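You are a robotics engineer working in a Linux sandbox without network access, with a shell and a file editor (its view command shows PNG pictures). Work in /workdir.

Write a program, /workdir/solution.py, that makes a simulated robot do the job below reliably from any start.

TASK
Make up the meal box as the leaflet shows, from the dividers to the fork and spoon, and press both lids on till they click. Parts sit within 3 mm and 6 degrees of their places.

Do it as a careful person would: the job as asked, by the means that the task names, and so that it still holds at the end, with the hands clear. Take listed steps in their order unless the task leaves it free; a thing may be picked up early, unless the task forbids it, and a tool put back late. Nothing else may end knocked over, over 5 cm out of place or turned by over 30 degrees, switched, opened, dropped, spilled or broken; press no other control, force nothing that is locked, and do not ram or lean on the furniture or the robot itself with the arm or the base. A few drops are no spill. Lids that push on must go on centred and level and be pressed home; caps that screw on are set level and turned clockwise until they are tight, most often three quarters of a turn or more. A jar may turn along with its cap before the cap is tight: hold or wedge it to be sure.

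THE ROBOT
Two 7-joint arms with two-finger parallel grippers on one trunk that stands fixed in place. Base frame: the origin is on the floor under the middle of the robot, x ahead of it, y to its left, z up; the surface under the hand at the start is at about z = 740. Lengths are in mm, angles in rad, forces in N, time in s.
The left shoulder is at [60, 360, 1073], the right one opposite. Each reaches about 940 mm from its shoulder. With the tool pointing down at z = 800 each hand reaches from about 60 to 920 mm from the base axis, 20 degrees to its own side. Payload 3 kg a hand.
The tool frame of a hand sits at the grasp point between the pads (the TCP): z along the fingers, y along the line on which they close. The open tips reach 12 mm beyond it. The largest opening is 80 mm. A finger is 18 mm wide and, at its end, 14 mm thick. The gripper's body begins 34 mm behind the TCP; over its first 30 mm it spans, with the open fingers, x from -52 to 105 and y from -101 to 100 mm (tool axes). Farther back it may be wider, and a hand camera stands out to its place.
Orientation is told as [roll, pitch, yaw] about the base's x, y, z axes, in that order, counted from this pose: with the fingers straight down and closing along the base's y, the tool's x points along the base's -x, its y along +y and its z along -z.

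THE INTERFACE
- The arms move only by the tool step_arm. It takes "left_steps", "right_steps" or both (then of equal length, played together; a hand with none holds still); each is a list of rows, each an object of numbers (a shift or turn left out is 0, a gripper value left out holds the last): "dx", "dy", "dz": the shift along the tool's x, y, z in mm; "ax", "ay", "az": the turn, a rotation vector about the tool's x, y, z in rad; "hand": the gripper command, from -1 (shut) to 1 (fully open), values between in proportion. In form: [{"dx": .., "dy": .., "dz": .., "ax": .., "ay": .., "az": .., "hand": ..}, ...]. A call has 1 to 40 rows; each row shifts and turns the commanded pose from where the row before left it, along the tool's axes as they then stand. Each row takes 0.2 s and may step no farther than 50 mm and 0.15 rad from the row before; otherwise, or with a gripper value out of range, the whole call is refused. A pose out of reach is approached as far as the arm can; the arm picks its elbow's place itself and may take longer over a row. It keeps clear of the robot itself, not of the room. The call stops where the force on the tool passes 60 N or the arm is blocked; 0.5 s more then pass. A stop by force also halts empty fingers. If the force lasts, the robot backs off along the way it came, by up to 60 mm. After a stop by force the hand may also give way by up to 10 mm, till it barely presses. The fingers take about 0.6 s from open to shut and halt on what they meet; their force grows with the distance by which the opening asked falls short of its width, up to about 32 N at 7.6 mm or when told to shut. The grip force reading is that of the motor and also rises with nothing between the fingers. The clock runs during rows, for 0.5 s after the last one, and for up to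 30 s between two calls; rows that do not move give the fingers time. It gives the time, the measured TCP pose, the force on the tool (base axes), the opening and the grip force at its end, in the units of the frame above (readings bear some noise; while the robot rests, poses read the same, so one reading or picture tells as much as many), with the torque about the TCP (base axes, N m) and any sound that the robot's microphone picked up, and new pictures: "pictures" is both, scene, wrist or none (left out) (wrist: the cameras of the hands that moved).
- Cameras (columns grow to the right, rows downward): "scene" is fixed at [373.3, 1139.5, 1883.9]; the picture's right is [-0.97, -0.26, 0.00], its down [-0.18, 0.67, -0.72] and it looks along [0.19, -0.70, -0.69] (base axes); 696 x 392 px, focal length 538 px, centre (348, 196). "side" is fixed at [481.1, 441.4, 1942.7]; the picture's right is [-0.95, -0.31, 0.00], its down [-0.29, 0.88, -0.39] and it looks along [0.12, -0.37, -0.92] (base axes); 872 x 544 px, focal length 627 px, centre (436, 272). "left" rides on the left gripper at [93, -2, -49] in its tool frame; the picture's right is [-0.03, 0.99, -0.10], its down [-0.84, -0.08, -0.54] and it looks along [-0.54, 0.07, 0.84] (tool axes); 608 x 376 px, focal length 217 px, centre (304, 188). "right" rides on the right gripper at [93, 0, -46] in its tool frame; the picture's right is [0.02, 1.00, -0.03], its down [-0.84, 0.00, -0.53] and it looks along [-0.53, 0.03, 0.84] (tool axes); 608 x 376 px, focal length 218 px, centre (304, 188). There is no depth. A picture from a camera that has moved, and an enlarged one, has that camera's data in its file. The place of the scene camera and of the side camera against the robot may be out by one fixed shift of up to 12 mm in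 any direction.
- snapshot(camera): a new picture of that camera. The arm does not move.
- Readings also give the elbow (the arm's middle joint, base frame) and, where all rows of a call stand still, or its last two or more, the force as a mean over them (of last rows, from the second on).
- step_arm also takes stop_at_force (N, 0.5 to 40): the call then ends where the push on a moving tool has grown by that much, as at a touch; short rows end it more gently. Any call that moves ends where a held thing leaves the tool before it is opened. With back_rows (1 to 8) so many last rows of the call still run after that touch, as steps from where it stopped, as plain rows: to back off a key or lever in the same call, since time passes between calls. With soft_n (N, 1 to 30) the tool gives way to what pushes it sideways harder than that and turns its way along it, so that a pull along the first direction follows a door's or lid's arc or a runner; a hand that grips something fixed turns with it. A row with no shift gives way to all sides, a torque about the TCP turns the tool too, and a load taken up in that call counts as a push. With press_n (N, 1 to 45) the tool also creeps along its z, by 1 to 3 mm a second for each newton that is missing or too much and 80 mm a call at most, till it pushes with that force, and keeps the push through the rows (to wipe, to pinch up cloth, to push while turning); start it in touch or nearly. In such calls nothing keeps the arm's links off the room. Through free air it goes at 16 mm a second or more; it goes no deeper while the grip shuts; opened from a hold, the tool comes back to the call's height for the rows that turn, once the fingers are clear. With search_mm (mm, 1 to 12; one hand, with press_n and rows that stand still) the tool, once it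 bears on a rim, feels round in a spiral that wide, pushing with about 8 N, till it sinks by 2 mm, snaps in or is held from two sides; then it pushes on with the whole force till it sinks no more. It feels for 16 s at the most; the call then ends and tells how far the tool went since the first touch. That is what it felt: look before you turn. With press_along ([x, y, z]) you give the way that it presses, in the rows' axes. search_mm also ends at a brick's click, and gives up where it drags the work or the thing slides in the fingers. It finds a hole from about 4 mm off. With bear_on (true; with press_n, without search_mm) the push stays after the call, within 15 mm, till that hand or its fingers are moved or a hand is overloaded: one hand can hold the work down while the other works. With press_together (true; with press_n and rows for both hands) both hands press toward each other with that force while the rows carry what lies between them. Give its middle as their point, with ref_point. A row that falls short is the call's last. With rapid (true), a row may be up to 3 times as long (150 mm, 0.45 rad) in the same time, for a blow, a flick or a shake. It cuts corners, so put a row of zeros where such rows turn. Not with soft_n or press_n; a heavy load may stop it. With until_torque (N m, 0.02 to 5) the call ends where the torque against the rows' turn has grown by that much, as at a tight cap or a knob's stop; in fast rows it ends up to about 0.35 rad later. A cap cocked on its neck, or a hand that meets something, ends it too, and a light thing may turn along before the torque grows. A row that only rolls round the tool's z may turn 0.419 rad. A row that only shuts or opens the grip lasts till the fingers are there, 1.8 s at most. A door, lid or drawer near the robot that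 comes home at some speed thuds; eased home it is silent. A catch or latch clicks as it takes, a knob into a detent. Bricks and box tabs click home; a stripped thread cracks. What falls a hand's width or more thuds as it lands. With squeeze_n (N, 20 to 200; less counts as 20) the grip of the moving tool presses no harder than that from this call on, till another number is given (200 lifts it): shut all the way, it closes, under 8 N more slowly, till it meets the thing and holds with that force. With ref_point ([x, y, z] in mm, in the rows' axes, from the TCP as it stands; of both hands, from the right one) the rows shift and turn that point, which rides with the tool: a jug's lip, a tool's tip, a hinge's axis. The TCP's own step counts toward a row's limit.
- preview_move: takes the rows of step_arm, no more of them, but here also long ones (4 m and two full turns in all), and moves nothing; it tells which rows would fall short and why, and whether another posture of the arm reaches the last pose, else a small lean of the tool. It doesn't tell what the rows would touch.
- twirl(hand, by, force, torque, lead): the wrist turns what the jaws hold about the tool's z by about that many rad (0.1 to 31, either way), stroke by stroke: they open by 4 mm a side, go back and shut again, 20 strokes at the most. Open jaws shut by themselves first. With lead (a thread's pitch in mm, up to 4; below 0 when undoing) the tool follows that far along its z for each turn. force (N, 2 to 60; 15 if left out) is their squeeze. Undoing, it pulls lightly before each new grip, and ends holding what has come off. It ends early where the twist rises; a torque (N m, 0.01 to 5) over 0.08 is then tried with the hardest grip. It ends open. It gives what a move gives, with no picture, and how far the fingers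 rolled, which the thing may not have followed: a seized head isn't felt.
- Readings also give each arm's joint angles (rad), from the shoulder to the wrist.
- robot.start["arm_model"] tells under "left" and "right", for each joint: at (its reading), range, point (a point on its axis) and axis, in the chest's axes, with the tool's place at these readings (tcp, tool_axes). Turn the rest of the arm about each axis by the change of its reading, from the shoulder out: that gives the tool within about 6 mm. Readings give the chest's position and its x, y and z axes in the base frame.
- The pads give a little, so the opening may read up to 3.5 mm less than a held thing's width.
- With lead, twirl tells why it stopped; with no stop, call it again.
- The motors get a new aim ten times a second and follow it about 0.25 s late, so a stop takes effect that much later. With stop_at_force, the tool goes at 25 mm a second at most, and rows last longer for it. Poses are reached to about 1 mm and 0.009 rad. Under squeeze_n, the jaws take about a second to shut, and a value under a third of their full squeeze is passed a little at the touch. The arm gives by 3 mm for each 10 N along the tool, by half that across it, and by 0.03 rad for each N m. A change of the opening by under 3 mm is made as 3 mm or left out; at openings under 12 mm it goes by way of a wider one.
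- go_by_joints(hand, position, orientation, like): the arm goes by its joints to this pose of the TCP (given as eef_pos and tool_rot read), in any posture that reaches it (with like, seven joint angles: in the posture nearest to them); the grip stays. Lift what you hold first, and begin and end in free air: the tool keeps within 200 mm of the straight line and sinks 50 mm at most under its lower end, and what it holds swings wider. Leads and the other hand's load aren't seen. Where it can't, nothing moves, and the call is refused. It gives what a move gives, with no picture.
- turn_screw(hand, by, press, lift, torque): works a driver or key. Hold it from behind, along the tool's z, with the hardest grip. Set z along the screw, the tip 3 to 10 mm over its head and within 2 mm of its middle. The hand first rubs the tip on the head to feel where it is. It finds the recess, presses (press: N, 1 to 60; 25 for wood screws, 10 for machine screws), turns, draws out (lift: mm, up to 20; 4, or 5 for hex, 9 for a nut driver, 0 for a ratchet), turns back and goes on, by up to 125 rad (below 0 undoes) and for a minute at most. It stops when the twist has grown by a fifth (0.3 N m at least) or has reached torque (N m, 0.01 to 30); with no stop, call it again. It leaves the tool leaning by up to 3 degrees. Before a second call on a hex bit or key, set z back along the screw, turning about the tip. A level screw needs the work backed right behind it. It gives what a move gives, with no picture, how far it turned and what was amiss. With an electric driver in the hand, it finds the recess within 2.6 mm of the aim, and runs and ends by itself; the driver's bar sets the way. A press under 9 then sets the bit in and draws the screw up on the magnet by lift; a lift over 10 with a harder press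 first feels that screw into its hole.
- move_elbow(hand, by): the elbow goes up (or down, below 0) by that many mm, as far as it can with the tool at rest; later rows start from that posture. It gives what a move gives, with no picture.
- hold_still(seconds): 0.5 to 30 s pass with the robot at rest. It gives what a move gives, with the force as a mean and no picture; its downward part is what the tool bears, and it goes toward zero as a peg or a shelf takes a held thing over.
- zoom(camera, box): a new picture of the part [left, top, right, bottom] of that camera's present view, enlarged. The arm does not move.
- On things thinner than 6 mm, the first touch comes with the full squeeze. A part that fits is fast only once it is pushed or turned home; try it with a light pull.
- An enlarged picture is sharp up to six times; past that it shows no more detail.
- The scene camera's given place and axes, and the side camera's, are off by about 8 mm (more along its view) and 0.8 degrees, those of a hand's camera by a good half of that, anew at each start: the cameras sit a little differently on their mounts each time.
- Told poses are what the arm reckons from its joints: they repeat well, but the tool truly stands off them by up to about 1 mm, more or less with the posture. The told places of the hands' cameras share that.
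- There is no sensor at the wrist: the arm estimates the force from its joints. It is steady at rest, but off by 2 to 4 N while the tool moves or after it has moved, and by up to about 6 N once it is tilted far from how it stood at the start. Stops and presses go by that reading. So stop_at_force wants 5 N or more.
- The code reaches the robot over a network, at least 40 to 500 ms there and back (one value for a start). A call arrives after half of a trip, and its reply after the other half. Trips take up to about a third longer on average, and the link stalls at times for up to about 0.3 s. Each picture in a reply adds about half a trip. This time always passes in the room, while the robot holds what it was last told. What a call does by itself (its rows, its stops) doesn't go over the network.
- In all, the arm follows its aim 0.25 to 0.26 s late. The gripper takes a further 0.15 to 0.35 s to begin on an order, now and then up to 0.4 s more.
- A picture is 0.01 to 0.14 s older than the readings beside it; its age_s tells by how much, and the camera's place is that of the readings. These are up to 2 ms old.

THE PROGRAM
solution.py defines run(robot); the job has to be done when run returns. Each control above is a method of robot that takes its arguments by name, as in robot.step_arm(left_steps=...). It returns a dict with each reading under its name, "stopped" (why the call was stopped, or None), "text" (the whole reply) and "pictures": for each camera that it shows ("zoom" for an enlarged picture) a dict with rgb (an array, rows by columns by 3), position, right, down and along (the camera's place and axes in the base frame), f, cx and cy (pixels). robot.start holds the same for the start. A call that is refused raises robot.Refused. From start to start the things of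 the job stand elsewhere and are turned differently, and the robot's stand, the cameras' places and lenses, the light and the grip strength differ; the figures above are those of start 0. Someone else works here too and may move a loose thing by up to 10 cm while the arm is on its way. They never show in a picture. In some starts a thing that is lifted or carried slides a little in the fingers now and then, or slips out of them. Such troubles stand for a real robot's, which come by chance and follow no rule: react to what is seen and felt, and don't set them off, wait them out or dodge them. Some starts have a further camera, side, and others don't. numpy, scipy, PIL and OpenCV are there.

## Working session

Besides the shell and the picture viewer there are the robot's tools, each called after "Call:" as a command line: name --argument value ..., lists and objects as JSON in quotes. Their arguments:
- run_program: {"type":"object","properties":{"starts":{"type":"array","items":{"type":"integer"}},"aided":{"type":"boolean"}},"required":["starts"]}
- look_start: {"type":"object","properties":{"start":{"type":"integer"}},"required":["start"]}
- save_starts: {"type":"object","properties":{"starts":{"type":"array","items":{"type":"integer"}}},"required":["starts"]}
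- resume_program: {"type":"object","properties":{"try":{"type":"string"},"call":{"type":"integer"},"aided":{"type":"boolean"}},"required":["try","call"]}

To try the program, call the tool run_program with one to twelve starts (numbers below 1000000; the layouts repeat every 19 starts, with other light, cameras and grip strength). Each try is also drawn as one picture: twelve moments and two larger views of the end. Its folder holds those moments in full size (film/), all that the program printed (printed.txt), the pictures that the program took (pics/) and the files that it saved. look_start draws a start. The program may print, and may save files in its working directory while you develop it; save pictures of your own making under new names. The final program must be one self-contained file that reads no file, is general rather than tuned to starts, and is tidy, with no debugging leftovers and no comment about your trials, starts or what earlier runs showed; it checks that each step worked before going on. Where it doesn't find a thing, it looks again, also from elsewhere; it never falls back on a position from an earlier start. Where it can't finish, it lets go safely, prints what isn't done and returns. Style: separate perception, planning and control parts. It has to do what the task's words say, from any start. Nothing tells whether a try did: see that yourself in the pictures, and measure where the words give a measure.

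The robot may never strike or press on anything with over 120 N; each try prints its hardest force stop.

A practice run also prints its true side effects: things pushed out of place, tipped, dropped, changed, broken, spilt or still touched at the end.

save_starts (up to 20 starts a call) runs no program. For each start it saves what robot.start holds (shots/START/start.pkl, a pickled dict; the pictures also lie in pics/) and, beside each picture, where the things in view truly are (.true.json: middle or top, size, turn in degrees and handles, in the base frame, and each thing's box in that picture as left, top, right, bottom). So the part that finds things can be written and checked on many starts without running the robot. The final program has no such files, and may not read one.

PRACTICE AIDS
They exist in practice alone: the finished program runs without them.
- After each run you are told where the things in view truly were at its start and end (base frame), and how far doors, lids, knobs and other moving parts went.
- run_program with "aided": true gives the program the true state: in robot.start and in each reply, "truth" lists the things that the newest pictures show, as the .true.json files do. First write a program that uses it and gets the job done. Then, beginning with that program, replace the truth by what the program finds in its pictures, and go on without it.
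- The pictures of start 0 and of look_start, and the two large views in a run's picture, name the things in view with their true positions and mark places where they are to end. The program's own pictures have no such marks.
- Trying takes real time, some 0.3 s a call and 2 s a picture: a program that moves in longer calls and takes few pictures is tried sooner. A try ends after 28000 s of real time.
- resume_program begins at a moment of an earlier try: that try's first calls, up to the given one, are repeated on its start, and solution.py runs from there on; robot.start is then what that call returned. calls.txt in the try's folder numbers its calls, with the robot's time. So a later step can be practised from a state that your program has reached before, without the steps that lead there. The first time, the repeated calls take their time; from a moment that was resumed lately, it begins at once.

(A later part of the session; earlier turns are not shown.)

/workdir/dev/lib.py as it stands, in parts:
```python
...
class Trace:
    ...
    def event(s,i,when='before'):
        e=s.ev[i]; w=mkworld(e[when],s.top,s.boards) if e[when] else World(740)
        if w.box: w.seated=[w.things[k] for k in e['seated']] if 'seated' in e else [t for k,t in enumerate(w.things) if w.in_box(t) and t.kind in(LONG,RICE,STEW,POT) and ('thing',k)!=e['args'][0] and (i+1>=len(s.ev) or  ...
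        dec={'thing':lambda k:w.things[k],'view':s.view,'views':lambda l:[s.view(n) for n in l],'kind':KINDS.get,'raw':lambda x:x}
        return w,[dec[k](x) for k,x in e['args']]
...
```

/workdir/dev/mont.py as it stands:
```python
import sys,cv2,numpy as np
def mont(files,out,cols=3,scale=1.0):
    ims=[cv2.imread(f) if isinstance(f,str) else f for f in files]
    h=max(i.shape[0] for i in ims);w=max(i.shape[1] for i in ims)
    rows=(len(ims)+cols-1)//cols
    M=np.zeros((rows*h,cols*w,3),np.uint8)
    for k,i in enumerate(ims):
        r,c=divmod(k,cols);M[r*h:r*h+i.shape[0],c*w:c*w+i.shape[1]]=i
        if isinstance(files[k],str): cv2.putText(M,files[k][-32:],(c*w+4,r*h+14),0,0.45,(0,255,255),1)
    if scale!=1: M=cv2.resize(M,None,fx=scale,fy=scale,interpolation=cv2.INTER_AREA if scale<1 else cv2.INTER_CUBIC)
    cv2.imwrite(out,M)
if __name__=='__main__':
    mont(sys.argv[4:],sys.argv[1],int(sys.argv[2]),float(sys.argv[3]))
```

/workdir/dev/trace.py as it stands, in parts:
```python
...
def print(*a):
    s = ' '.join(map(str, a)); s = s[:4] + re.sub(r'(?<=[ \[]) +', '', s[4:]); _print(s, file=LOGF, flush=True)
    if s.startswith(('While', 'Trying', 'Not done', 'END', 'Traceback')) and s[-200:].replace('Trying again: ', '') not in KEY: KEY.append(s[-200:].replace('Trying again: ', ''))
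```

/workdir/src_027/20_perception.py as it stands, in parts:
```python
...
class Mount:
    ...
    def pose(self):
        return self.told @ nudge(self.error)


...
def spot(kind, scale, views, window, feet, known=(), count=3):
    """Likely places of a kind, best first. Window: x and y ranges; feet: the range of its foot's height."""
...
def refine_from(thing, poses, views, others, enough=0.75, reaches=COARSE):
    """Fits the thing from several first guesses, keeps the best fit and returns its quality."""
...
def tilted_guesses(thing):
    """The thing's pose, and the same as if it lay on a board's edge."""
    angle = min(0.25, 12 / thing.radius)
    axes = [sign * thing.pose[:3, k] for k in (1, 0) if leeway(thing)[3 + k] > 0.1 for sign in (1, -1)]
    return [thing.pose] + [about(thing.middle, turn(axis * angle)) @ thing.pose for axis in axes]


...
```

Call:
run_program --starts '[32,36,38,39,40,41,42,43,45,46,47,48]' --aided true

```text
start 32: the program ran to its end; ended at 770 s after 435 calls; force stops 0; side effects: none; picture: runs/028_start32/film.png
truly, at the start (base frame, mm): meal box middle [760.0, -25.0, 760.0], turned 108.0 degrees; long divider middle [890.0, 308.0, 767.0], turned 77.0 degrees; short divider middle [833.0, 210.0, 767.0], turned 93.0 degrees; short divider middle [764.0, 213.0, 767.0], turned 94.0 degrees; rice tub middle [614.0, 254.0, 777.0], turned 101.0 degrees; stew tub middle [563.0, 146.0, 777.0], turned 119.0 degrees; sauce pot middle [777.0, 368.0, 771.0], turned 123.0 degrees; takeaway fork middle [625.0, -358.0, 769.0], turned 94.0 degrees; takeaway spoon middle [567.0, -301.0, 761.0], turned 103.0 degrees; sauce pot lid middle [674.0, 436.0, 750.0], turned 86.0 degrees; meal box lid middle [834.0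, -297.0, 783.0], turned 48.0 degrees; meal lid board middle [705.0, -349.0, 753.0], turned -84.0 degrees; divider board middle [723.0, 258.0, 753.0], turned -86.0 degrees
truly, at the end (base frame, mm): meal box middle [688.0, -44.0, 760.0], turned 109.0 degrees; long divider middle [705.0, -38.0, 761.0], turned -71.0 degrees; short divider middle [661.0, -85.0, 761.0], turned -161.0 degrees; short divider middle [641.0, -25.0, 761.0], turned -161.0 degrees; rice tub middle [672.0, -122.0, 771.0], turned 109.0 degrees; stew tub middle [630.0, 7.0, 771.0], turned 108.0 degrees; sauce pot middle [650.0, -56.0, 766.0], turned 66.0 degrees; takeaway fork middle [722.0, -33.0, 754.0], turned 109.0 degrees; takeaway spoon middle [756.0, -24.0, 754.0], turned 109.0 degrees; sauce pot lid middle [650.0, -56.0, 785.0], turned 57.0 degrees; meal box lid middle [688.0, -44.0, 799.0], turned 109.0 degrees; meal lid board middle [707.0, -349.0, 753.0], turned -84.0 degrees; divider board middle [723.0, 258.0, 753.0], turned -86.0 degrees
the sauce pot is not where it was.
END f[0.9 0.7] s[-0.9 0.8] true [-0.7 1.6] [-3.2 1.8] clicks 2 slides [1, 1]
END t 770.1 calls 435 views 145 cpu 62

start 36: the program ran to its end; ended at 816 s after 451 calls; force stops 0; side effects: none; picture: runs/028_start36/film.png
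truly, at the start (base frame, mm): meal box middle [754.0, -52.0, 757.0], turned -83.0 degrees; long divider middle [839.0, 458.0, 761.0], turned 98.0 degrees; short divider middle [819.0, 265.0, 763.0], turned 76.0 degrees; short divider middle [776.0, 294.0, 763.0], turned 70.0 degrees; rice tub middle [697.0, 308.0, 772.0], turned 97.0 degrees; stew tub middle [596.0, 200.0, 768.0], turned -12.0 degrees; sauce pot middle [754.0, 420.0, 767.0], turned -51.0 degrees; takeaway fork middle [650.0, -307.0, 763.0], turned -81.0 degrees; takeaway spoon middle [851.0, -184.0, 747.0], turned 154.0 degrees; sauce pot lid middle [611.0, 421.0, 754.0], turned 127.0 degrees; meal box lid middle [797.0, -404.0, 779.0], turned -86.0 degrees; divider board middle [764.0, 324.0, 751.0], turned -96.0 degrees; meal lid board middle [734.0, -318.0, 752.0], turned -95.0 degrees
truly, at the end (base frame, mm): meal box middle [699.0, -13.0, 757.0], turned -83.0 degrees; long divider middle [685.0, -15.0, 758.0], turned 97.0 degrees; short divider middle [730.0, 18.0, 758.0], turned 8.0 degrees; short divider middle [737.0, -36.0, 758.0], turned -172.0 degrees; rice tub middle [725.0, 49.0, 767.0], turned 98.0 degrees; stew tub middle [741.0, -67.0, 767.0], turned -83.0 degrees; sauce pot middle [732.0, -8.0, 763.0], turned -119.0 degrees; takeaway fork middle [667.0, -18.0, 752.0], turned -82.0 degrees; takeaway spoon middle [636.0, -22.0, 752.0], turned -83.0 degrees; sauce pot lid middle [732.0, -8.0, 779.0], turned 105.0 degrees; meal box lid middle [699.0, -13.0, 792.0], turned 97.0 degrees; meal lid board middle [734.0, -318.0, 752.0], turned -95.0 degrees; divider board middle [764.0, 324.0, 751.0], turned -96.0 degrees
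the spoon could not be taken where it lay.
END f[0.7 0.8] s[0.2 0.1] true [1.1 0.4] [1.3 0.1] clicks 2 slides [2, 1]
END t 815.7 calls 451 views 139 cpu 69

start 38: the program ran to its end; ended at 674 s after 397 calls; force stops 0; side effects: none; picture: runs/028_start38/film.png
truly, at the start (base frame, mm): meal box middle [695.0, -69.0, 755.0], turned -15.0 degrees; long divider middle [903.0, 163.0, 761.0], turned -96.0 degrees; short divider middle [837.0, 213.0, 761.0], turned 77.0 degrees; short divider middle [786.0, 215.0, 761.0], turned 98.0 degrees; rice tub middle [700.0, 270.0, 771.0], turned -153.0 degrees; stew tub middle [655.0, 162.0, 771.0], turned 42.0 degrees; sauce pot middle [774.0, 347.0, 766.0], turned 79.0 degrees; takeaway fork middle [652.0, -331.0, 764.0], turned -87.0 degrees; takeaway spoon middle [530.0, -354.0, 745.0], turned -104.0 degrees; sauce pot lid middle [660.0, 408.0, 752.0], turned -114.0 degrees; meal box lid middle [782.0, -345.0, 778.0], turned 98.0 degrees; meal lid board middle [709.0, -332.0, 749.0], turned -96.0 degrees; divider board middle [781.0, 260.0, 748.0], turned -99.0 degrees
truly, at the end (base frame, mm): meal box middle [689.0, -10.0, 755.0], turned -5.0 degrees; long divider middle [687.0, -26.0, 756.0], turned -5.0 degrees; short divider middle [663.0, 29.0, 756.0], turned -95.0 degrees; short divider middle [721.0, 23.0, 756.0], turned 85.0 degrees; rice tub middle [629.0, 32.0, 766.0], turned 175.0 degrees; stew tub middle [755.0, 22.0, 766.0], turned -5.0 degrees; sauce pot middle [691.0, 27.0, 761.0], turned 74.0 degrees; takeaway fork middle [686.0, -43.0, 749.0], turned -5.0 degrees; takeaway spoon middle [682.0, -78.0, 749.0], turned -5.0 degrees; sauce pot lid middle [691.0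, 27.0, 779.0], turned -41.0 degrees; meal box lid middle [689.0, -10.0, 792.0], turned 175.0 degrees; meal lid board middle [709.0, -332.0, 749.0], turned -96.0 degrees; divider board middle [782.0, 260.0, 748.0], turned -99.0 degrees
END f[-0.2 1.1] s[-0.7 -0.6] true [-0.1 1.8] [-1. -0.5] clicks 2 slides [1, 1]
END t 673.8 calls 397 views 135 cpu 59

start 39: the program ran to its end; ended at 751 s after 406 calls; force stops 0; side effects: none; picture: runs/028_start39/film.png
truly, at the start (base frame, mm): meal box middle [801.0, 61.0, 759.0], turned -118.0 degrees; long divider middle [868.0, 415.0, 766.0], turned 94.0 degrees; short divider middle [811.0, 358.0, 766.0], turned 94.0 degrees; short divider middle [745.0, 361.0, 766.0], turned 91.0 degrees; rice tub middle [682.0, 361.0, 775.0], turned 19.0 degrees; stew tub middle [636.0, 241.0, 771.0], turned -58.0 degrees; sauce pot middle [781.0, 462.0, 770.0], turned -149.0 degrees; takeaway fork middle [705.0, -254.0, 768.0], turned -78.0 degrees; takeaway spoon middle [639.0, -255.0, 768.0], turned 92.0 degrees; sauce pot lid middle [645.0, 480.0, 759.0], turned 133.0 degrees; meal box lid middle [873.0, -288.0, 782.0], turned -11.0 degrees; divider board middle [724.0, 397.0, 753.0], turned -86.0 degrees; meal lid board middle [770.0, -249.0, 753.0], turned -80.0 degrees
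truly, at the end (base frame, mm): meal box middle [722.0, 60.0, 759.0], turned -117.0 degrees; long divider middle [708.0, 67.0, 761.0], turned -117.0 degrees; short divider middle [740.0, 17.0, 761.0], turned 153.0 degrees; short divider middle [767.0, 69.0, 761.0], turned 153.0 degrees; rice tub middle [782.0, 99.0, 770.0], turned 62.0 degrees; stew tub middle [725.0, -11.0, 770.0], turned -117.0 degrees; sauce pot middle [755.0, 43.0, 765.0], turned -99.0 degrees; takeaway fork middle [691.0, 75.0, 754.0], turned -117.0 degrees; takeaway spoon middle [663.0, 90.0, 754.0], turned -117.0 degrees; sauce pot lid middle [755.0, 43.0, 782.0], turned 165.0 degrees; meal box lid middle [722.0, 60.0, 796.0], turned 63.0 degrees; divider board middle [724.0, 397.0, 753.0], turned -86.0 degrees; meal lid board middle [770.0, -249.0, 753.0], turned -80.0 degrees
END f[1.1 -0.2] s[0.4 0.4] true [0.7 -0.1] [0.1 0.5] clicks 2 slides [1, 1]
END t 750.8 calls 406 views 131 cpu 71

start 40: the program ran to its end; ended at 1159 s after 641 calls; force stops 0; side effects: none; picture: runs/028_start40/film.png
truly, at the start (base frame, mm): meal box middle [812.0, 186.0, 763.0], turned 63.0 degrees; long divider middle [709.0, 565.0, 770.0], turned -57.0 degrees; short divider middle [755.0, 415.0, 770.0], turned 100.0 degrees; short divider middle [704.0, 407.0, 770.0], turned 100.0 degrees; rice tub middle [564.0, 361.0, 780.0], turned -63.0 degrees; stew tub middle [525.0, 473.0, 780.0], turned -145.0 degrees; sauce pot middle [652.0, 461.0, 774.0], turned -159.0 degrees; takeaway fork middle [702.0, -159.0, 768.0], turned 116.0 degrees; takeaway spoon middle [619.0, -261.0, 757.0], turned 136.0 degrees; sauce pot lid middle [595.0, 621.0, 754.0], turned -11.0 degrees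; meal box lid middle [900.0, -120.0, 787.0], turned 3.0 degrees; divider board middle [660.0, 446.0, 756.0], turned -80.0 degrees; meal lid board middle [762.0, -151.0, 756.0], turned -77.0 degrees
truly, at the end (base frame, mm): meal box middle [669.0, 137.0, 763.0], turned 37.0 degrees; long divider middle [680.0, 123.0, 765.0], turned 37.0 degrees; short divider middle [623.0, 148.0, 765.0], turned 127.0 degrees; short divider middle [672.0, 184.0, 765.0], turned 127.0 degrees; rice tub middle [594.0, 127.0, 774.0], turned -142.0 degrees; stew tub middle [699.0, 206.0, 774.0], turned -143.0 degrees; sauce pot middle [652.0, 461.0, 774.0], turned -159.0 degrees; takeaway fork middle [671.0, -160.0, 768.0], turned 86.0 degrees; takeaway spoon middle [618.0, -262.0, 757.0], turned 135.0 degrees; sauce pot lid middle [595.0, 621.0, 754.0], turned -11.0 degrees; meal box lid middle [898.0, -122.0, 787.0], turned 5.0 degrees; divider board middle [660.0, 446.0, 756.0], turned -80.0 degrees
the short divider is not where it was.
the fingers did not close on the short divider.
the box is not where it was.
the fingers did not close on the sauce pot.
Not done: sauce pot, pot lid, fork, spoon, box lid; repeated attempts did not succeed.
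END true [-177.1 -202.1] [-280.9 -217.4] clicks 0 slides []
END t 1159.0 calls 641 views 174 cpu 96

start 41: the program ran to its end; ended at 826 s after 434 calls; force stops 0; side effects: none; picture: runs/028_start41/film.png
truly, at the start (base frame, mm): meal box middle [782.0, 246.0, 757.0], turned 80.0 degrees; long divider middle [609.0, 473.0, 764.0], turned -97.0 degrees; short divider middle [691.0, 486.0, 764.0], turned 88.0 degrees; short divider middle [659.0, 481.0, 764.0], turned 97.0 degrees; rice tub middle [706.0, 619.0, 773.0], turned -28.0 degrees; stew tub middle [507.0, 405.0, 773.0], turned -156.0 degrees; sauce pot middle [603.0, 610.0, 768.0], turned -165.0 degrees; takeaway fork middle [723.0, -111.0, 767.0], turned -104.0 degrees; takeaway spoon middle [656.0, -12.0, 759.0], turned -92.0 degrees; sauce pot lid middle [481.0, 605.0, 758.0], turned -83.0 degrees; meal box lid middle [861.0, -148.0, 781.0], turned -15.0 degrees; divider board middle [618.0, 521.0, 751.0], turned -83.0 degrees
truly, at the end (base frame, mm): meal box middle [645.0, 194.0, 757.0], turned -81.0 degrees; long divider middle [629.0, 191.0, 759.0], turned 99.0 degrees; short divider middle [676.0, 229.0, 759.0], turned 10.0 degrees; short divider middle [685.0, 171.0, 759.0], turned -170.0 degrees; rice tub middle [670.0, 261.0, 768.0], turned -80.0 degrees; stew tub middle [691.0, 137.0, 768.0], turned -81.0 degrees; sauce pot middle [680.0, 200.0, 763.0], turned 124.0 degrees; takeaway fork middle [611.0, 187.0, 752.0], turned -81.0 degrees; takeaway spoon middle [579.0, 183.0, 752.0], turned -81.0 degrees; sauce pot lid middle [680.0, 200.0, 781.0], turned -134.0 degrees; meal box lid middle [645.0, 194.0, 794.0], turned 99.0 degrees; divider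 board middle [619.0, 521.0, 751.0], turned -83.0 degrees
the fingers met something on the way to the spoon.
the box lid slipped out of the fingers.
END f[0.8 0.2] s[-0.5 0.3] true [1.6 0.3] [0.5 1. ] clicks 2 slides [1, 1]
END t 825.5 calls 434 views 138 cpu 70

start 42: the program ran to its end; ended at 899 s after 464 calls; force stops 0; side effects: none; picture: runs/028_start42/film.png
truly, at the start (base frame, mm): meal box middle [790.0, 76.0, 755.0], turned -121.0 degrees; long divider middle [863.0, 360.0, 752.0], turned 98.0 degrees; short divider middle [763.0, 389.0, 761.0], turned 113.0 degrees; short divider middle [725.0, 370.0, 761.0], turned 119.0 degrees; rice tub middle [561.0, 265.0, 769.0], turned -85.0 degrees; stew tub middle [565.0, 367.0, 769.0], turned 87.0 degrees; sauce pot middle [679.0, 483.0, 765.0], turned -92.0 degrees; takeaway fork middle [693.0, -247.0, 765.0], turned 95.0 degrees; takeaway spoon middle [638.0, -366.0, 757.0], turned 101.0 degrees; sauce pot lid middle [576.0, 445.0, 755.0], turned -43.0 degrees; meal box lid middle [871.0, -329.0, 774.0], turned -157.0 degrees; meal lid board middle [763.0, -250.0, 750.0], turned -86.0 degrees
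truly, at the end (base frame, mm): meal box middle [724.0, 64.0, 755.0], turned -121.0 degrees; long divider middle [710.0, 72.0, 756.0], turned -121.0 degrees; short divider middle [739.0, 23.0, 756.0], turned 149.0 degrees; short divider middle [766.0, 70.0, 756.0], turned 149.0 degrees; rice tub middle [782.0, 97.0, 765.0], turned -121.0 degrees; stew tub middle [722.0, -4.0, 765.0], turned 59.0 degrees; sauce pot middle [751.0, 47.0, 760.0], turned -63.0 degrees; takeaway fork middle [696.0, 80.0, 750.0], turned -120.0 degrees; takeaway spoon middle [670.0, 95.0, 750.0], turned -121.0 degrees; sauce pot lid middle [751.0, 47.0, 776.0], turned -5.0 degrees; meal box lid middle [724.0, 64.0, 789.0], turned -121.0 degrees; divider board middle [668.0, 388.0, 749.0], turned -71.0 degrees; meal lid board middle [763.0, -250.0, 750.0], turned -86.0 degrees
END f[1. 0.3] s[0.2 1.3] true [0.7 0.1] [1.2 0.5] clicks 2 slides [1, 1]
END t 898.7 calls 464 views 149 cpu 68

start 43: the program ran to its end; ended at 696 s after 341 calls; force stops 0; side effects: none; picture: runs/028_start43/film.png
truly, at the start (base frame, mm): meal box middle [807.0, -132.0, 752.0], turned 144.0 degrees; long divider middle [915.0, 180.0, 758.0], turned 52.0 degrees; short divider middle [814.0, 94.0, 758.0], turned 83.0 degrees; short divider middle [752.0, 116.0, 758.0], turned 94.0 degrees; rice tub middle [618.0, 182.0, 768.0], turned 139.0 degrees; stew tub middle [630.0, 64.0, 768.0], turned -171.0 degrees; sauce pot middle [616.0, 277.0, 763.0], turned -87.0 degrees; takeaway fork middle [646.0, -435.0, 759.0], turned 84.0 degrees; takeaway spoon middle [561.0, -320.0, 744.0], turned 50.0 degrees; sauce pot lid middle [777.0, 323.0, 743.0], turned -179.0 degrees; meal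 box lid middle [793.0, -394.0, 774.0], turned -13.0 degrees; meal lid board middle [715.0, -442.0, 745.0], turned -96.0 degrees; divider board middle [749.0, 155.0, 745.0], turned -98.0 degrees
truly, at the end (base frame, mm): meal box middle [672.0, -102.0, 752.0], turned 4.0 degrees; long divider middle [673.0, -119.0, 753.0], turned 4.0 degrees; short divider middle [639.0, -68.0, 753.0], turned -86.0 degrees; short divider middle [666.0, -33.0, 762.0], turned 79.0 degrees; rice tub middle [618.0, 182.0, 768.0], turned 139.0 degrees; stew tub middle [630.0, 64.0, 768.0], turned -171.0 degrees; sauce pot middle [616.0, 277.0, 763.0], turned -87.0 degrees; takeaway fork middle [646.0, -435.0, 759.0], turned 84.0 degrees; takeaway spoon middle [561.0, -320.0, 744.0], turned 50.0 degrees; sauce pot lid middle [777.0, 323.0, 743.0], turned -179.0 degrees; meal box lid middle [793.0, -394.0, 774.0], turned -13.0 degrees; meal lid board middle [715.0, -442.0, 745.0], turned -96.0 degrees
the short divider is not where it was.
the short divider is nowhere to be seen.
Not done: short divider, rice tub, stew tub, sauce pot, pot lid, fork, spoon, box lid; repeated attempts did not succeed.
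END true [-49.2 -294.9] [-125.9 -140.7] clicks 0 slides []
END t 696.2 calls 341 views 157 cpu 61

start 45: the program ran to its end; ended at 733 s after 424 calls; force stops 0; side effects: none; picture: runs/028_start45/film.png
truly, at the start (base frame, mm): meal box middle [782.0, -23.0, 755.0], turned 98.0 degrees; long divider middle [864.0, 280.0, 760.0], turned 6.0 degrees; short divider middle [793.0, 209.0, 761.0], turned 107.0 degrees; short divider middle [733.0, 183.0, 761.0], turned 104.0 degrees; rice tub middle [649.0, 117.0, 770.0], turned -78.0 degrees; stew tub middle [615.0, 199.0, 770.0], turned -70.0 degrees; sauce pot middle [778.0, 361.0, 766.0], turned 10.0 degrees; takeaway fork middle [653.0, -300.0, 765.0], turned 88.0 degrees; takeaway spoon middle [615.0, -396.0, 757.0], turned -85.0 degrees; sauce pot lid middle [554.0, 265.0, 755.0], turned -28.0 degrees; meal box lid middle [842.0, -297.0, 777.0], turned 91.0 degrees; meal lid board middle [728.0, -299.0, 750.0], turned -83.0 degrees; divider board middle [705.0, 226.0, 749.0], turned -73.0 degrees
truly, at the end (base frame, mm): meal box middle [712.0, -32.0, 755.0], turned 108.0 degrees; long divider middle [727.0, -27.0, 757.0], turned -72.0 degrees; short divider middle [672.0, -16.0, 757.0], turned -161.0 degrees; short divider middle [689.0, -69.0, 757.0], turned -162.0 degrees; rice tub middle [698.0, -99.0, 766.0], turned -72.0 degrees; stew tub middle [661.0, 13.0, 766.0], turned -71.0 degrees; sauce pot middle [680.0, -43.0, 761.0], turned -46.0 degrees; takeaway fork middle [745.0, -23.0, 750.0], turned 108.0 degrees; takeaway spoon middle [772.0, -12.0, 750.0], turned 108.0 degrees; sauce pot lid middle [680.0, -43.0, 777.0], turned -129.0 degrees; meal box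 lid middle [712.0, -32.0, 790.0], turned 108.0 degrees; meal lid board middle [728.0, -299.0, 750.0], turned -83.0 degrees; divider board middle [705.0, 226.0, 749.0], turned -73.0 degrees
END f[-1. -0.8] s[1. -0.] true [-1.6 -1.4] [0.5 0.4] clicks 2 slides [2, 1]
END t 733.2 calls 424 views 138 cpu 63

start 46: the program ran to its end; ended at 107 s after 67 calls; force stops 0; side effects: none; picture: runs/028_start46/film.png
truly, at the start (base frame, mm): meal box middle [799.0, -57.0, 752.0], turned -95.0 degrees; long divider middle [859.0, 241.0, 759.0], turned 94.0 degrees; short divider middle [793.0, 176.0, 759.0], turned 95.0 degrees; short divider middle [735.0, 195.0, 759.0], turned 86.0 degrees; rice tub middle [580.0, 117.0, 769.0], turned 177.0 degrees; stew tub middle [674.0, 179.0, 769.0], turned 1.0 degrees; sauce pot middle [566.0, 267.0, 764.0], turned 5.0 degrees; takeaway fork middle [662.0, -349.0, 758.0], turned 103.0 degrees; takeaway spoon middle [601.0, -301.0, 757.0], turned 98.0 degrees; sauce pot lid middle [668.0, 388.0, 742.0], turned -131.0 degrees; meal box lid middle [860.0, -294.0, 774.0], turned 3.0 degrees; meal lid board middle [735.0, -341.0, 744.0], turned -89.0 degrees; divider board middle [714.0, 231.0, 745.0], turned -86.0 degrees
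truly, at the end (base frame, mm): meal box middle [799.0, -57.0, 752.0], turned -95.0 degrees; long divider middle [859.0, 241.0, 759.0], turned 94.0 degrees; short divider middle [793.0, 176.0, 759.0], turned 95.0 degrees; short divider middle [735.0, 195.0, 759.0], turned 86.0 degrees; rice tub middle [580.0, 117.0, 769.0], turned 177.0 degrees; stew tub middle [674.0, 179.0, 769.0], turned 1.0 degrees; sauce pot middle [566.0, 267.0, 764.0], turned 5.0 degrees; takeaway fork middle [662.0, -349.0, 758.0], turned 103.0 degrees; takeaway spoon middle [601.0, -301.0, 757.0], turned 98.0 degrees; sauce pot lid middle [668.0, 388.0, 742.0], turned -131.0 degrees; meal box lid middle [860.0, -294.0, 774.0], turned 3.0 degrees; meal lid board middle [735.0, -341.0, 744.0], turned -89.0 degrees; divider board middle [714.0, 231.0, 745.0], turned -86.0 degrees
Not done: long divider, short divider, short divider, rice tub, stew tub, sauce pot, pot lid, fork, spoon, box lid; the short divider is nowhere to be seen.
END true [302.8 -73.3] [260.3 -102.6] clicks 0 slides []
END t 107.0 calls 67 views 40 cpu 17

start 47: the program ran to its end; ended at 712 s after 409 calls; force stops 0; side effects: none; picture: runs/028_start47/film.png
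truly, at the start (base frame, mm): meal box middle [769.0, -125.0, 763.0], turned 131.0 degrees; long divider middle [898.0, 174.0, 769.0], turned 82.0 degrees; short divider middle [853.0, 111.0, 769.0], turned 85.0 degrees; short divider middle [791.0, 142.0, 769.0], turned 82.0 degrees; rice tub middle [719.0, 184.0, 779.0], turned -147.0 degrees; stew tub middle [594.0, 77.0, 777.0], turned 43.0 degrees; sauce pot middle [809.0, 339.0, 765.0], turned 44.0 degrees; takeaway fork middle [581.0, -406.0, 771.0], turned -89.0 degrees; takeaway spoon middle [511.0, -401.0, 767.0], turned 70.0 degrees; sauce pot lid middle [725.0, 359.0, 754.0], turned -30.0 degrees; meal box lid middle [724.0, -472.0, 786.0], turned -19.0 degrees; meal lid board middle [651.0, -415.0, 756.0], turned -91.0 degrees; divider board middle [762.0, 192.0, 756.0], turned -98.0 degrees
truly, at the end (base frame, mm): meal box middle [713.0, -105.0, 763.0], turned 62.0 degrees; long divider middle [728.0, -113.0, 764.0], turned 62.0 degrees; short divider middle [667.0, -115.0, 764.0], turned 152.0 degrees; short divider middle [695.0, -61.0, 764.0], turned 152.0 degrees; rice tub middle [651.0, -145.0, 774.0], turned -118.0 degrees; stew tub middle [711.0, -31.0, 774.0], turned 62.0 degrees; sauce pot middle [680.0, -87.0, 769.0], turned 18.0 degrees; takeaway fork middle [745.0, -123.0, 758.0], turned 61.0 degrees; takeaway spoon middle [773.0, -138.0, 758.0], turned 62.0 degrees; sauce pot lid middle [680.0, -87.0, 787.0], turned -60.0 degrees; meal box lid middle [713.0, -105.0, 801.0], turned 62.0 degrees; meal lid board middle [651.0, -415.0, 756.0], turned -91.0 degrees
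END f[-0.9 -0.9] s[0.5 1.1] true [-0.9 -1.1] [-1. 0.8] clicks 2 slides [1, 1]
END t 711.9 calls 409 views 131 cpu 60

start 48: the program ran to its end; ended at 871 s after 427 calls; force stops 0; side effects: none; picture: runs/028_start48/film.png
truly, at the start (base frame, mm): meal box middle [782.0, 130.0, 761.0], turned 32.0 degrees; long divider middle [762.0, 485.0, 768.0], turned -154.0 degrees; short divider middle [737.0, 391.0, 768.0], turned 105.0 degrees; short divider middle [704.0, 372.0, 768.0], turned 110.0 degrees; rice tub middle [520.0, 292.0, 778.0], turned -140.0 degrees; stew tub middle [568.0, 381.0, 778.0], turned 90.0 degrees; sauce pot middle [652.0, 507.0, 773.0], turned 64.0 degrees; takeaway fork middle [748.0, -162.0, 766.0], turned -97.0 degrees; takeaway spoon middle [644.0, -155.0, 759.0], turned -110.0 degrees; sauce pot lid middle [550.0, 502.0, 762.0], turned -106.0 degrees; meal box lid middle [916.0, -147.0, 784.0], turned 175.0 degrees; meal lid board middle [800.0, -157.0, 754.0], turned -82.0 degrees
truly, at the end (base frame, mm): meal box middle [703.0, 78.0, 761.0], turned 12.0 degrees; long divider middle [707.0, 61.0, 763.0], turned -168.0 degrees; short divider middle [725.0, 122.0, 763.0], turned 102.0 degrees; short divider middle [665.0, 108.0, 763.0], turned 102.0 degrees; rice tub middle [631.0, 101.0, 773.0], turned -168.0 degrees; stew tub middle [760.0, 129.0, 773.0], turned 13.0 degrees; sauce pot middle [695.0, 115.0, 768.0], turned 56.0 degrees; takeaway fork middle [711.0, 43.0, 756.0], turned 13.0 degrees; takeaway spoon middle [718.0, 9.0, 756.0], turned 12.0 degrees; sauce pot lid middle [696.0, 115.0, 787.0], turned -120.0 degrees; meal box lid middle [703.0, 78.0, 800.0], turned -168.0 degrees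; divider board middle [639.0, 411.0, 754.0], turned -74.0 degrees
END f[-0.9 0.3] s[-0.6 -0.5] true [0.5 0.7] [0.3 0.4] clicks 2 slides [1, 2]
END t 870.8 calls 427 views 137 cpu 73
```

```bash
cd /workdir && grep -n "spoon" runs/028_start32/trace.txt | tail -12; head -20 runs/028_start46/trace.txt; grep -n -A25 "take sauce pot" runs/028_start40/trace.txt | head -50
```

```text
198:  E78 missing spoon[566.7 -299.4 761.7] -> d[0. 0. 0. 0. -0. 0.] | spoon:97/129 box l:0/0
202:  E79 measure_load spoon(held) -> True d[-0.2 0.2 0.3 0.5 0.8 -0.2] | spoon:91/33,95/91,100/73,100/91
203:  E80 match_up spoon(held) box[684.6 -44.9 759.9] -> d[0. 0.1 0. 0.2 -0.2 -0. ] d[0. 0. 0. 0. 0. -0.] | spoon:89/35,96/93,100/78,99/95 box:100/147,100/62,97/63,96/46
211:  E82 measure spoon[749.6 -22.7 754.2] -> True d[-0.9 -1.2 -3.3 -2.3 -0.1 -0.5] | spoon:93/108,82/92
212:MISFIT spoon [-0.4 2.7 -0.4] [-2. -0.2 -0.4]
213:#365 slide spoon[749.6 -22.7 754.2] 2.00
214:  E83 missing spoon[749.6 -22.7 754.2] -> d[0. 0. 0. 0. -0. 0.] | box:89/98
220:  E85 measure spoon[752.3 -21.9 755.4] -> True d[-0.4 0.5 1.3 -0.8 -0.2 0.1] | spoon:83/112,84/100
221:MISFIT spoon [-0.4 0.9 0.8] [-2.8 -0.4 0.1]
227:  E89 measure spoon[752. -22.2 754.6] -> True d[-0.4 0.1 -0.9 0.7 -0.4 -0.1] | spoon:86/120,84/110
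228:MISFIT spoon [-0.9 0.8 -0.1] [-2.1 -0.7 0. ]
258:MISFIT spoon [-0.9 0.8 -0.1] [-2.1 -0.7 0. ]
  E0 find_box -> box[802.7 -56.6 752.8] | 
  E1 calibrate -> | 
  E2 find_leaflet -> | 
  E3 calibrate -> | 
  E4 identify -> | 
  E5 identify -> long divider[859.3 241.4 758.8] | 
  E6 identify -> short divider[793.2 176.8 759.4] | 
  E7 identify -> | 
  E8 identify -> | 
Not done: long divider, short divider, short divider, rice tub, stew tub, sauce pot, pot lid, fork, spoon, box lid; the short divider is nowhere to be seen.
END true [302.8 -73.3] [260.3 -102.6] clicks 0 slides []
END t 107.0 calls 67 views 40 cpu 17
203:#367 take sauce pot[651.8 461. 774.2]
204-   pick left [0. 0. 14.] z[0.0, 0.0, -1.0] open 58 cost 0.0
205-  E87 missing sauce pot[651.8 461. 774.2] -> d[0. 0. 0. 0. -0. 0.] | sauce:78/104
206-   #371 l stop_8 z770.1 F[1 -2 0] g58.0 
207-   #372 l squee200 z770.6 F[0 -2 1] g44.1 
208-   #373 l squee200 z770.6 F[0 -2 1] g58.0 
209-   #374 l squee200 z770.6 F[0 -2 1] g44.1 
210-   #375 l squee200 z770.6 F[0 -2 1] g58.0 
211-   #376 l squee200 z770.6 F[0 -2 1] g44.1 
212-   #377 l squee200 z770.6 F[0 -2 1] g58.0 
213-   #378 l squee200 z770.6 F[0 -2 1] g44.1 
214-   #379 l squee200 z770.6 F[0 -2 1] g58.0 
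215-Trying again: the fingers did not close on the sauce pot.
216-  E88 measure sauce pot[651.9 460.6 774. ] -> True d[0.2 -0.3 -0.2 0. -0.1 1.1] | sauce:93/292,93/288
217:#384 take sauce pot[651.9 460.6 774. ]
218-   pick left [0. 0. 14.] z[0.0, 0.0, -1.0] open 58 cost 0.0
219-  E89 missing sauce pot[651.9 460.6 774. ] -> d[-0. -0. 0. -0. 0. 0.] | sauce:77/104
220-   #388 l stop_8 z770.0 F[1 -1 1] g58.0 
221-   #389 l squee200 z770.0 F[1 -1 1] g44.1 
222-   #390 l squee200 z770.0 F[1 -1 1] g58.0 
223-   #391 l squee200 z770.0 F[1 -1 1] g44.1 
224-   #392 l squee200 z770.0 F[1 0 1] g58.0 
225-   #393 l squee200 z770.0 F[1 0 1] g44.1 
226-   #394 l squee200 z770.0 F[1 0 1] g58.0 
227-   #395 l squee200 z770.0 F[1 0 1] g44.1 
228-   #396 l squee200 z770.0 F[1 -1 1] g58.0 
229-Trying again: the fingers did not close on the sauce pot.
230-  E90 measure sauce pot[651.9 460.8 774.3] -> True d[-0. 0.2 0.3 0. 0.1 0.7] | sauce:95/291,96/285
231:#401 take sauce pot[651.9 460.8 774.3]
232-   pick left [0. 0. 14.] z[0.0, 0.0, -1.0] open 58 cost 0.0
233-  E91 missing sauce pot[651.9 460.8 774.3] -> d[0. -0. 0. 0. 0. 0.] | sauce:79/103
234-   #405 l stop_8 z770.5 F[1 -1 0] g58.0 
235-   #406 l squee200 z770.5 F[1 -1 0] g44.1 
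236-   #407 l squee200 z770.5 F[1 -1 0] g58.0 
237-   #408 l squee200 z770.5 F[1 -1 0] g44.1 
238-   #409 l squee200 z770.5 F[1 -1 0] g58.0 
239-   #410 l squee200 z770.5 F[1 -1 0] g44.1 
240-   #411 l squee200 z770.5 F[1 -1 0] g58.0 
241-   #412 l squee200 z770.5 F[1 -1 0] g44.1 
242-   #413 l squee200 z770.5 F[1 -1 0] g58.0 
243-Trying again: the fingers did not close on the sauce pot.
244-  E92 measure sauce pot[651.7 461.1 774.2] -> True d[-0.2 0.3 -0.1 -0. 0. 1.9] | sauce:98/292,100/286
245:#418 take sauce pot[651.7 461.1 774.2]
246-   pick left [0. 0. 14.] z[0.0, 0.0, -1.0] open 58 cost 0.0
247-  E93 missing sauce pot[651.7 461.1 774.2] -> d[0. 0. 0. 0. 0. 0.] | sauce:79/104
248-   #422 l stop_8 z771.5 F[1 -2 1] g58.0 
249-   #423 l squee200 z771.5 F[1 -2 1] g44.1 
250-   #424 l squee200 z771.5 F[1 -2 1] g58.0 
251-   #425 l squee200 z771.5 F[1 -2 1] g44.1 
252-   #426 l squee200 z771.5 F[1 -2 1] g58.0 
```

```bash
cd /workdir && grep -v "^   #" runs/028_start43/trace.txt | sed -n 14,90p | cut -c1-190
```

```text
  E13 identify -> box lid[793.6 -393.7 774.6] | 
  E14 measure box[807.1 -132. 751.2] -> True d[0.1 -0. 0. -0. 0. 0. ] | box:100/326,99/282
#39 take box[807.1 -132. 751.2]
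   pick right [97.9 8.1 20.6] z[0.0, 0.0, -1.0] open 15 cost 0.4
  E15 missing box[807.1 -132. 751.2] -> d[0. -0. 0. 0. 0. -0.] | box:99/246 box l:0/0
#46 set_down right
  E16 measure box[678.3 -101.5 751.2] -> True d[1.1 -0. 0. 0. -0. 0. ] | box:100/396,100/296
  E17 measure long divider[915.1 180.2 757.9] -> True d[0. 0.1 0. 0. -0.4 -0.1] | long :96/249,80/172
#58 take long divider[915.1 180.2 757.9]
   pick left [-69. 5.3 28. ] z[0.15, -0.22, -0.96] open 24 cost 16.7
  E18 missing long divider[915.1 180.2 757.9] -> d[0. 0. 0. 0. 0. 0.] | long :92/90 short:100/100 short:100/42
#65 put left
  E19 measure_load long divider(held) -> True d[-0.3 -0.4 1.8 -0.5 -0.2 -0.1] | long :95/146,97/232,100/25,100/49
  E20 match_up long divider(held) box[677.8 -101.4 751.2] -> d[0.4 -0. 0. -0.1 0. 0. ] d[0. 0. 0. 0. 0. 0.] | long :97/146,97/231,100/23,100/49 box:76/258,67/220,93/204,95/227
   lowered to 0.3 [-0.3 -0.1 -0.3 0.1 -0.2 -0.3]
  E21 measure box[678.3 -101.4 751.2] -> True d[0.5 -0. -0. -0. 0. 0.1] | box:95/264,98/291
  E22 measure long divider[679.9 -117.9 752.9] -> True d[0.1 0.5 -0.2 0.3 0. 0. ] | long :89/113,87/142
MISFIT long divider [0.5 0.6 0.1] [0.2 -0.1 0.3]
  E23 measure short divider[814.5 93.5 757.8] -> True d[0.1 -0.3 -1.7 -0.2 -0.1 -0. ] | short:100/214,97/197
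#87 take short divider[814.5 93.5 757.8]
   pick left [0. 1.5 25.6] z[0.0, -0.07, -1.0] open 18 cost 3.4
  E24 missing short divider[814.5 93.5 757.8] -> d[0. 0. 0. -0. 0. -0.] | box:0/0 short:97/66 short:98/61 stew :0/0
#93 put left
  E25 measure_load short divider(held) -> True d[-0.2 -0.2 0.4 -0.3 0.2 0. ] | short:98/40,100/99,100/38,97/58
  E26 match_up short divider(held) box[678. -101.2 751.2] -> d[0.2 0.1 -0.1 0.1 0. 0. ] d[0. 0. 0. 0. -0. 0.] | short:95/40,100/99,97/38,97/58 box:94/243,94/216,96/253,100/234
   lowered to 0.5 [-0.6 -0.3 -0.5 -0.1 -0.3 0.1]
  E27 measure box[678. -101.4 751.2] -> True d[0. -0.2 -0. 0. -0. -0. ] | box:100/285,98/319 long :87/115,93/124
  E28 measure short divider[645.7 -65.7 752.9] -> True d[-2.3 0.4 -0.4 -0.3 0.4 0.1] | short:88/59,97/78
MISFIT short divider [1.5 -0.1 0.1] [0.2 -0.1 0. ]
  E29 measure short divider[751.8 115.4 758. ] -> True d[-0.1 0.3 -0. -0.1 -0.3 0. ] | short:100/144,100/126
#118 take short divider[751.8 115.4 758. ]
   pick left [0. 0. 24.6] z[0.0, 0.0, -1.0] open 15 cost 0.0
  E30 missing short divider[751.8 115.4 758. ] -> d[0. 0. 0. -0. 0. -0.] | box:91/32 short:100/66 rice :0/0 stew :98/131
#124 put left
  E31 measure_load short divider(held) -> True d[0.6 -0.1 0.5 -0.3 -0.1 0. ] | short:94/35,100/98,100/39,93/60
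  E32 match_up short divider(held) box[678. -101.3 751.2] -> d[-0.4 -0. -0.4 -0.1 -0.1 0.1] d[0. 0. 0. -0. 0. 0.] | short:94/35,100/98,100/39,97/59 box:88/241,100/149,95/253,98/218
   lowered to 0.2 [-0.6 -0.2 -0.2 -0.3 0.2 -0.1]
  E33 measure box[672.2 -101.8 751.2] -> True d[-5.9 -0.1 -0. 0. -0. 0.3] | box:80/269,87/314 long :77/98,95/113
  E34 measure short divider[699.2 -64.1 753. ] -> False d[0. -0. 0. 0. 0. -0.] | short:0/52,0/86
Trying again: the short divider is not where it was.
#142 search short divider[699.2 -64.1 753. ]
  E35 identify ['short divider[699.2 -64.1 753. ]'] -> | 
  E36 refind short divider[699.2 -64.1 753. ] -> False d[0. -0. 0. 0. 0. -0.] | 
  E37 identify ['short divider[699.2 -64.1 753. ]'] -> | 
  E38 refind short divider[699.2 -64.1 753. ] -> False d[0. -0. 0. 0. 0. -0.] | 
Trying again: the short divider is nowhere to be seen.
  E39 measure box[672.5 -101.8 751.2] -> True d[0.3 -0.1 -0. 0. -0. 0. ] | box:72/263,85/313 long :77/99,94/112
  E40 measure short divider[699.5 -64.1 753. ] -> False d[0. -0. 0. -0. -0. 0.] | short:2/47,3/61
Trying again: the short divider is not where it was.
#171 search short divider[699.5 -64.1 753. ]
  E41 identify ['short divider[699.5 -64.1 753. ]'] -> | 
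  E42 refind short divider[699.5 -64.1 753. ] -> False d[0. -0. 0. -0. -0. 0.] | 
   JOINTS left [0.9 -0.6 -1.1 2.6 -0.7 1. 0.3] [0.2 -0.3 -0.4 2.6 -0.2 0.8 -0.1]
  E43 identify ['short divider[699.5 -64.1 753. ]'] -> | 
  E44 refind short divider[699.5 -64.1 753. ] -> False d[0. -0. 0. -0. -0. 0.] | 
Trying again: the short divider is nowhere to be seen.
  E45 measure box[672.3 -101.9 751.2] -> True d[-0.1 -0. 0. 0. -0. 0. ] | box:62/272,89/299 long :82/104,95/102
  E46 measure short divider[699.4 -64.1 753. ] -> False d[-0. -0. 0. 0. -0. -0.] | short:0/68,5/101
Trying again: the short divider is not where it was.
#201 search short divider[699.4 -64.1 753. ]
  E47 identify ['short divider[699.4 -64.1 753. ]'] -> | 
  E48 refind short divider[699.4 -64.1 753. ] -> False d[-0. -0. 0. 0. -0. -0.] | 
  E49 identify ['short divider[699.4 -64.1 753. ]'] -> | 
  E50 refind short divider[699.4 -64.1 753. ] -> False d[-0. -0. 0. 0. -0. -0.] | 
Trying again: the short divider is nowhere to be seen.
  E51 measure box[672.4 -101.9 751.2] -> True d[0.1 -0. -0. 0. -0. -0. ] | box:74/288,91/282 long :85/112,97/94
  E52 measure short divider[699.4 -64.1 753. ] -> False d[0. 0. 0. -0. -0. -0.] | short:0/72,7/87
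Trying again: the short divider is not where it was.
#228 search short divider[699.4 -64.1 753. ]
  E53 identify ['short divider[699.4 -64.1 753. ]'] -> | 
  E54 refind short divider[699.4 -64.1 753. ] -> False d[0. 0. 0. -0. -0. -0.] | 
  E55 identify ['short divider[699.4 -64.1 753. ]'] -> | 
  E56 refind short divider[699.4 -64.1 753. ] -> False d[0. 0. 0. -0. -0. -0.] | 
Trying again: the short divider is nowhere to be seen.
   JOINTS right [-2.4 0.5 2.1 2.6 -0.5 0.9 0.2] [-0.3 -0.3 0.1 2.6 0. 0.8 -0.2]
  E57 measure box[672.5 -101.9 751.2] -> True d[0.1 -0. -0. 0. -0. 0. ] | box:71/263,86/313 long :81/96,94/110
  E58 measure short divider[699.5 -64.1 753. ] -> False d[0. -0. -0. -0. 0. 0.] | short:0/52,0/90
```

```bash
cd /workdir && grep -A14 "^#124 put" runs/028_start43/trace.txt | cut -c1-150; cat dev/raw.py; cd dev; python3 raw.py 3 0.8 028_43:E32:E34
```

```text
#124 put left
  E31 measure_load short divider(held) -> True d[0.6 -0.1 0.5 -0.3 -0.1 0. ] | short:94/35,100/98,100/39,93/60
  E32 match_up short divider(held) box[678. -101.3 751.2] -> d[-0.4 -0. -0.4 -0.1 -0.1 0.1] d[0. 0. 0. -0. 0. 0.] | short:94/35,100/98,100/39,97/59 bo
   #132 l stop_8 z801.6 F[0 0 4] g2.0 
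   #133 l stop_8 z795.7 F[1 1 2] g2.0 
   #134 l stop_8 z768.6 F[0 0 1] g2.0 
   #135 l stop_8 z765.5 F[2 0 4] g2.0 
   lowered to 0.2 [-0.6 -0.2 -0.2 -0.3 0.2 -0.1]
   #136 l squee200 z765.5 F[2 1 4] g15.9 
  E33 measure box[672.2 -101.8 751.2] -> True d[-5.9 -0.1 -0. 0. -0. 0.3] | box:80/269,87/314 long :77/98,95/113
  E34 measure short divider[699.2 -64.1 753. ] -> False d[0. -0. 0. 0. 0. -0.] | short:0/52,0/86
Trying again: the short divider is not where it was.
#142 search short divider[699.2 -64.1 753. ]
  E35 identify ['short divider[699.2 -64.1 753. ]'] -> | 
  E36 refind short divider[699.2 -64.1 753. ] -> False d[0. -0. 0. 0. 0. -0.] | 
from lib import *
ims=[]
for a in sys.argv[3:]:
    d,*es=a.split(':'); t=Trace(d.replace('_','_start'))
    for e in es:
        if e[0]=='f': ims+=glob.glob(f'{t.d}/film/{int(e[1:]):02d}_*')
        elif e[0]=='E': ims+=[draw(v,[]) for x in t.event(int(e[1:]))[1] for v in (x if isinstance(x,list) else [x]) if isinstance(v,View)]
        else: ims.append(draw(t.view(int(e)),[]))
mont(ims,'/workdir/view/a.png',int(sys.argv[1]),float(sys.argv[2]))
```

View /workdir/view/a.png

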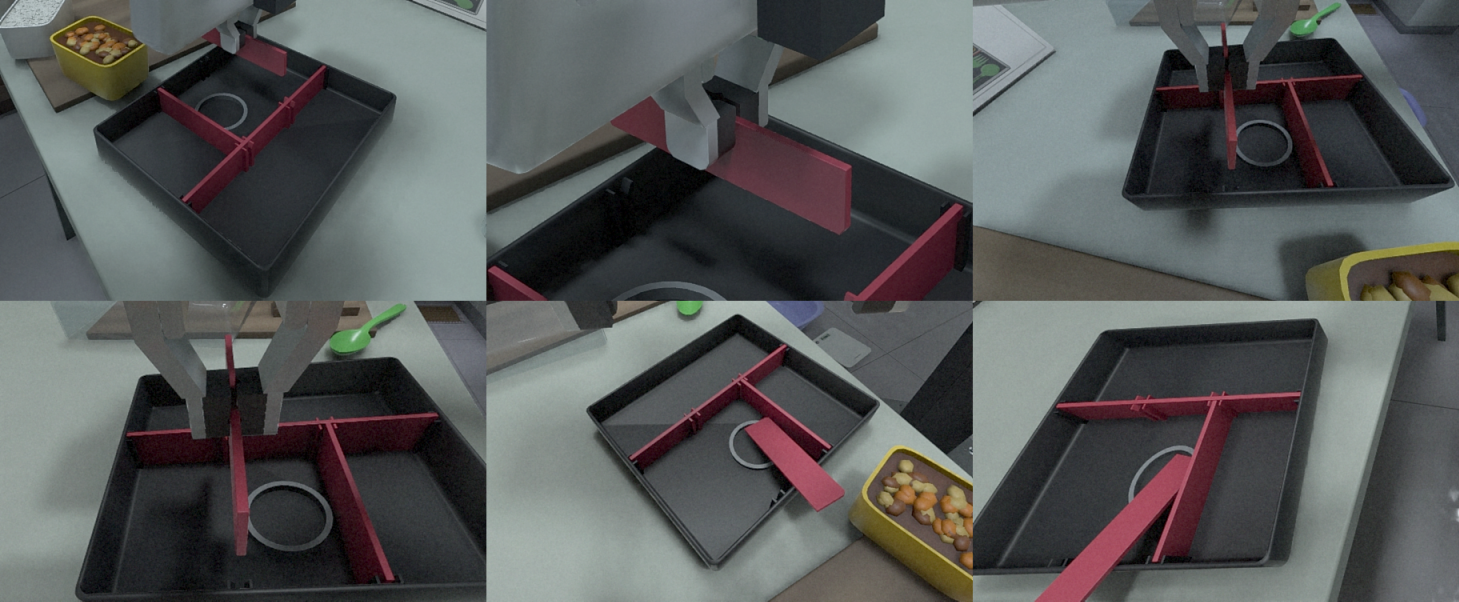

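```bash
cd /workdir/dev; python3 raw.py 4 0.65 028_46:E7; cat > t_z.py <<'EOF'
from lib import *
t=Trace(sys.argv[1].replace('_','_start'))
for i in map(int,sys.argv[2:]):
    w,a=t.event(i); kind,views=a[:2]
    for score,th in spot(kind,w.scale,views,w.WINDOW,(w.table-1,w.table+20),w.things,count=5):
        m=th.middle; q=refine_from(th,tilted_guesses(th),views,w.things); print(i,kind.name,round(score,2),m,round(q,2),th.middle,th.pose[2,:3])
EOF
python3 t_z.py 028_46 4 7 8
```

```text
4 long divider 0.24 [860.42 253.57 758.44] 0.54 [859.31 250.25 758.19] [-0.01 -0.    1.  ]
4 long divider 0.22 [855.42 298.57 763.44] 0.39 [855.33 298.59 760.15] [ 0.01 -0.    1.  ]
4 long divider 0.15 [739.18 251.07 768.44] 0.34 [739.16 250.93 761.57] [ 0.09 -0.    1.  ]
4 long divider 0.12 [851.68 358.17 760.94] 0.27 [850.59 358.34 760.36] [ 0.05 -0.    1.  ]
4 long divider 0.1 [853.57 327.82 768.44] 0.25 [852.87 325.58 768.11] [0.15 0.   0.99]
7 short divider 0.28 [738.84 203.63 768.03] 0.25 [739.64 203.46 767.07] [-0.03  0.    1.  ]
7 short divider 0.16 [738.64 233.57 768.03] 0.21 [739.33 236.56 766.16] [ 0.02 -0.    1.  ]
7 short divider 0.08 [735.77 260.51 768.03] 0.2 [737.03 261.45 764.41] [0.26 0.02 0.96]
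7 short divider 0.04 [708.91 234.99 750.1 ] 0.12 [708.95 234.95 750.31] [ 0.02  1.   -0.  ]
7 short divider 0.03 [754.27 268.59 752.6 ] 0.1 [755.11 269.53 751.45] [0.03 1.   0.  ]
8 short divider 0.27 [738.84 206.13 768.03] 0.28 [738.56 207.88 766.7 ] [-0.19 -0.    0.98]
8 short divider 0.17 [738.64 236.07 768.03] 0.2 [738.75 238.58 766.3 ] [ 0.03 -0.    1.  ]
8 short divider 0.08 [735.77 265.51 768.03] 0.2 [736.72 266.91 765.99] [0.23 0.02 0.97]
8 short divider 0.04 [708.14 232.47 750.1 ] 0.12 [704.74 232.74 751.14] [0.06 1.   0.  ]
8 short divider 0.03 [811.48 218.37 745.1 ] 0.07 [810.7  216.95 746.25] [-0.01  1.   -0.  ]
```

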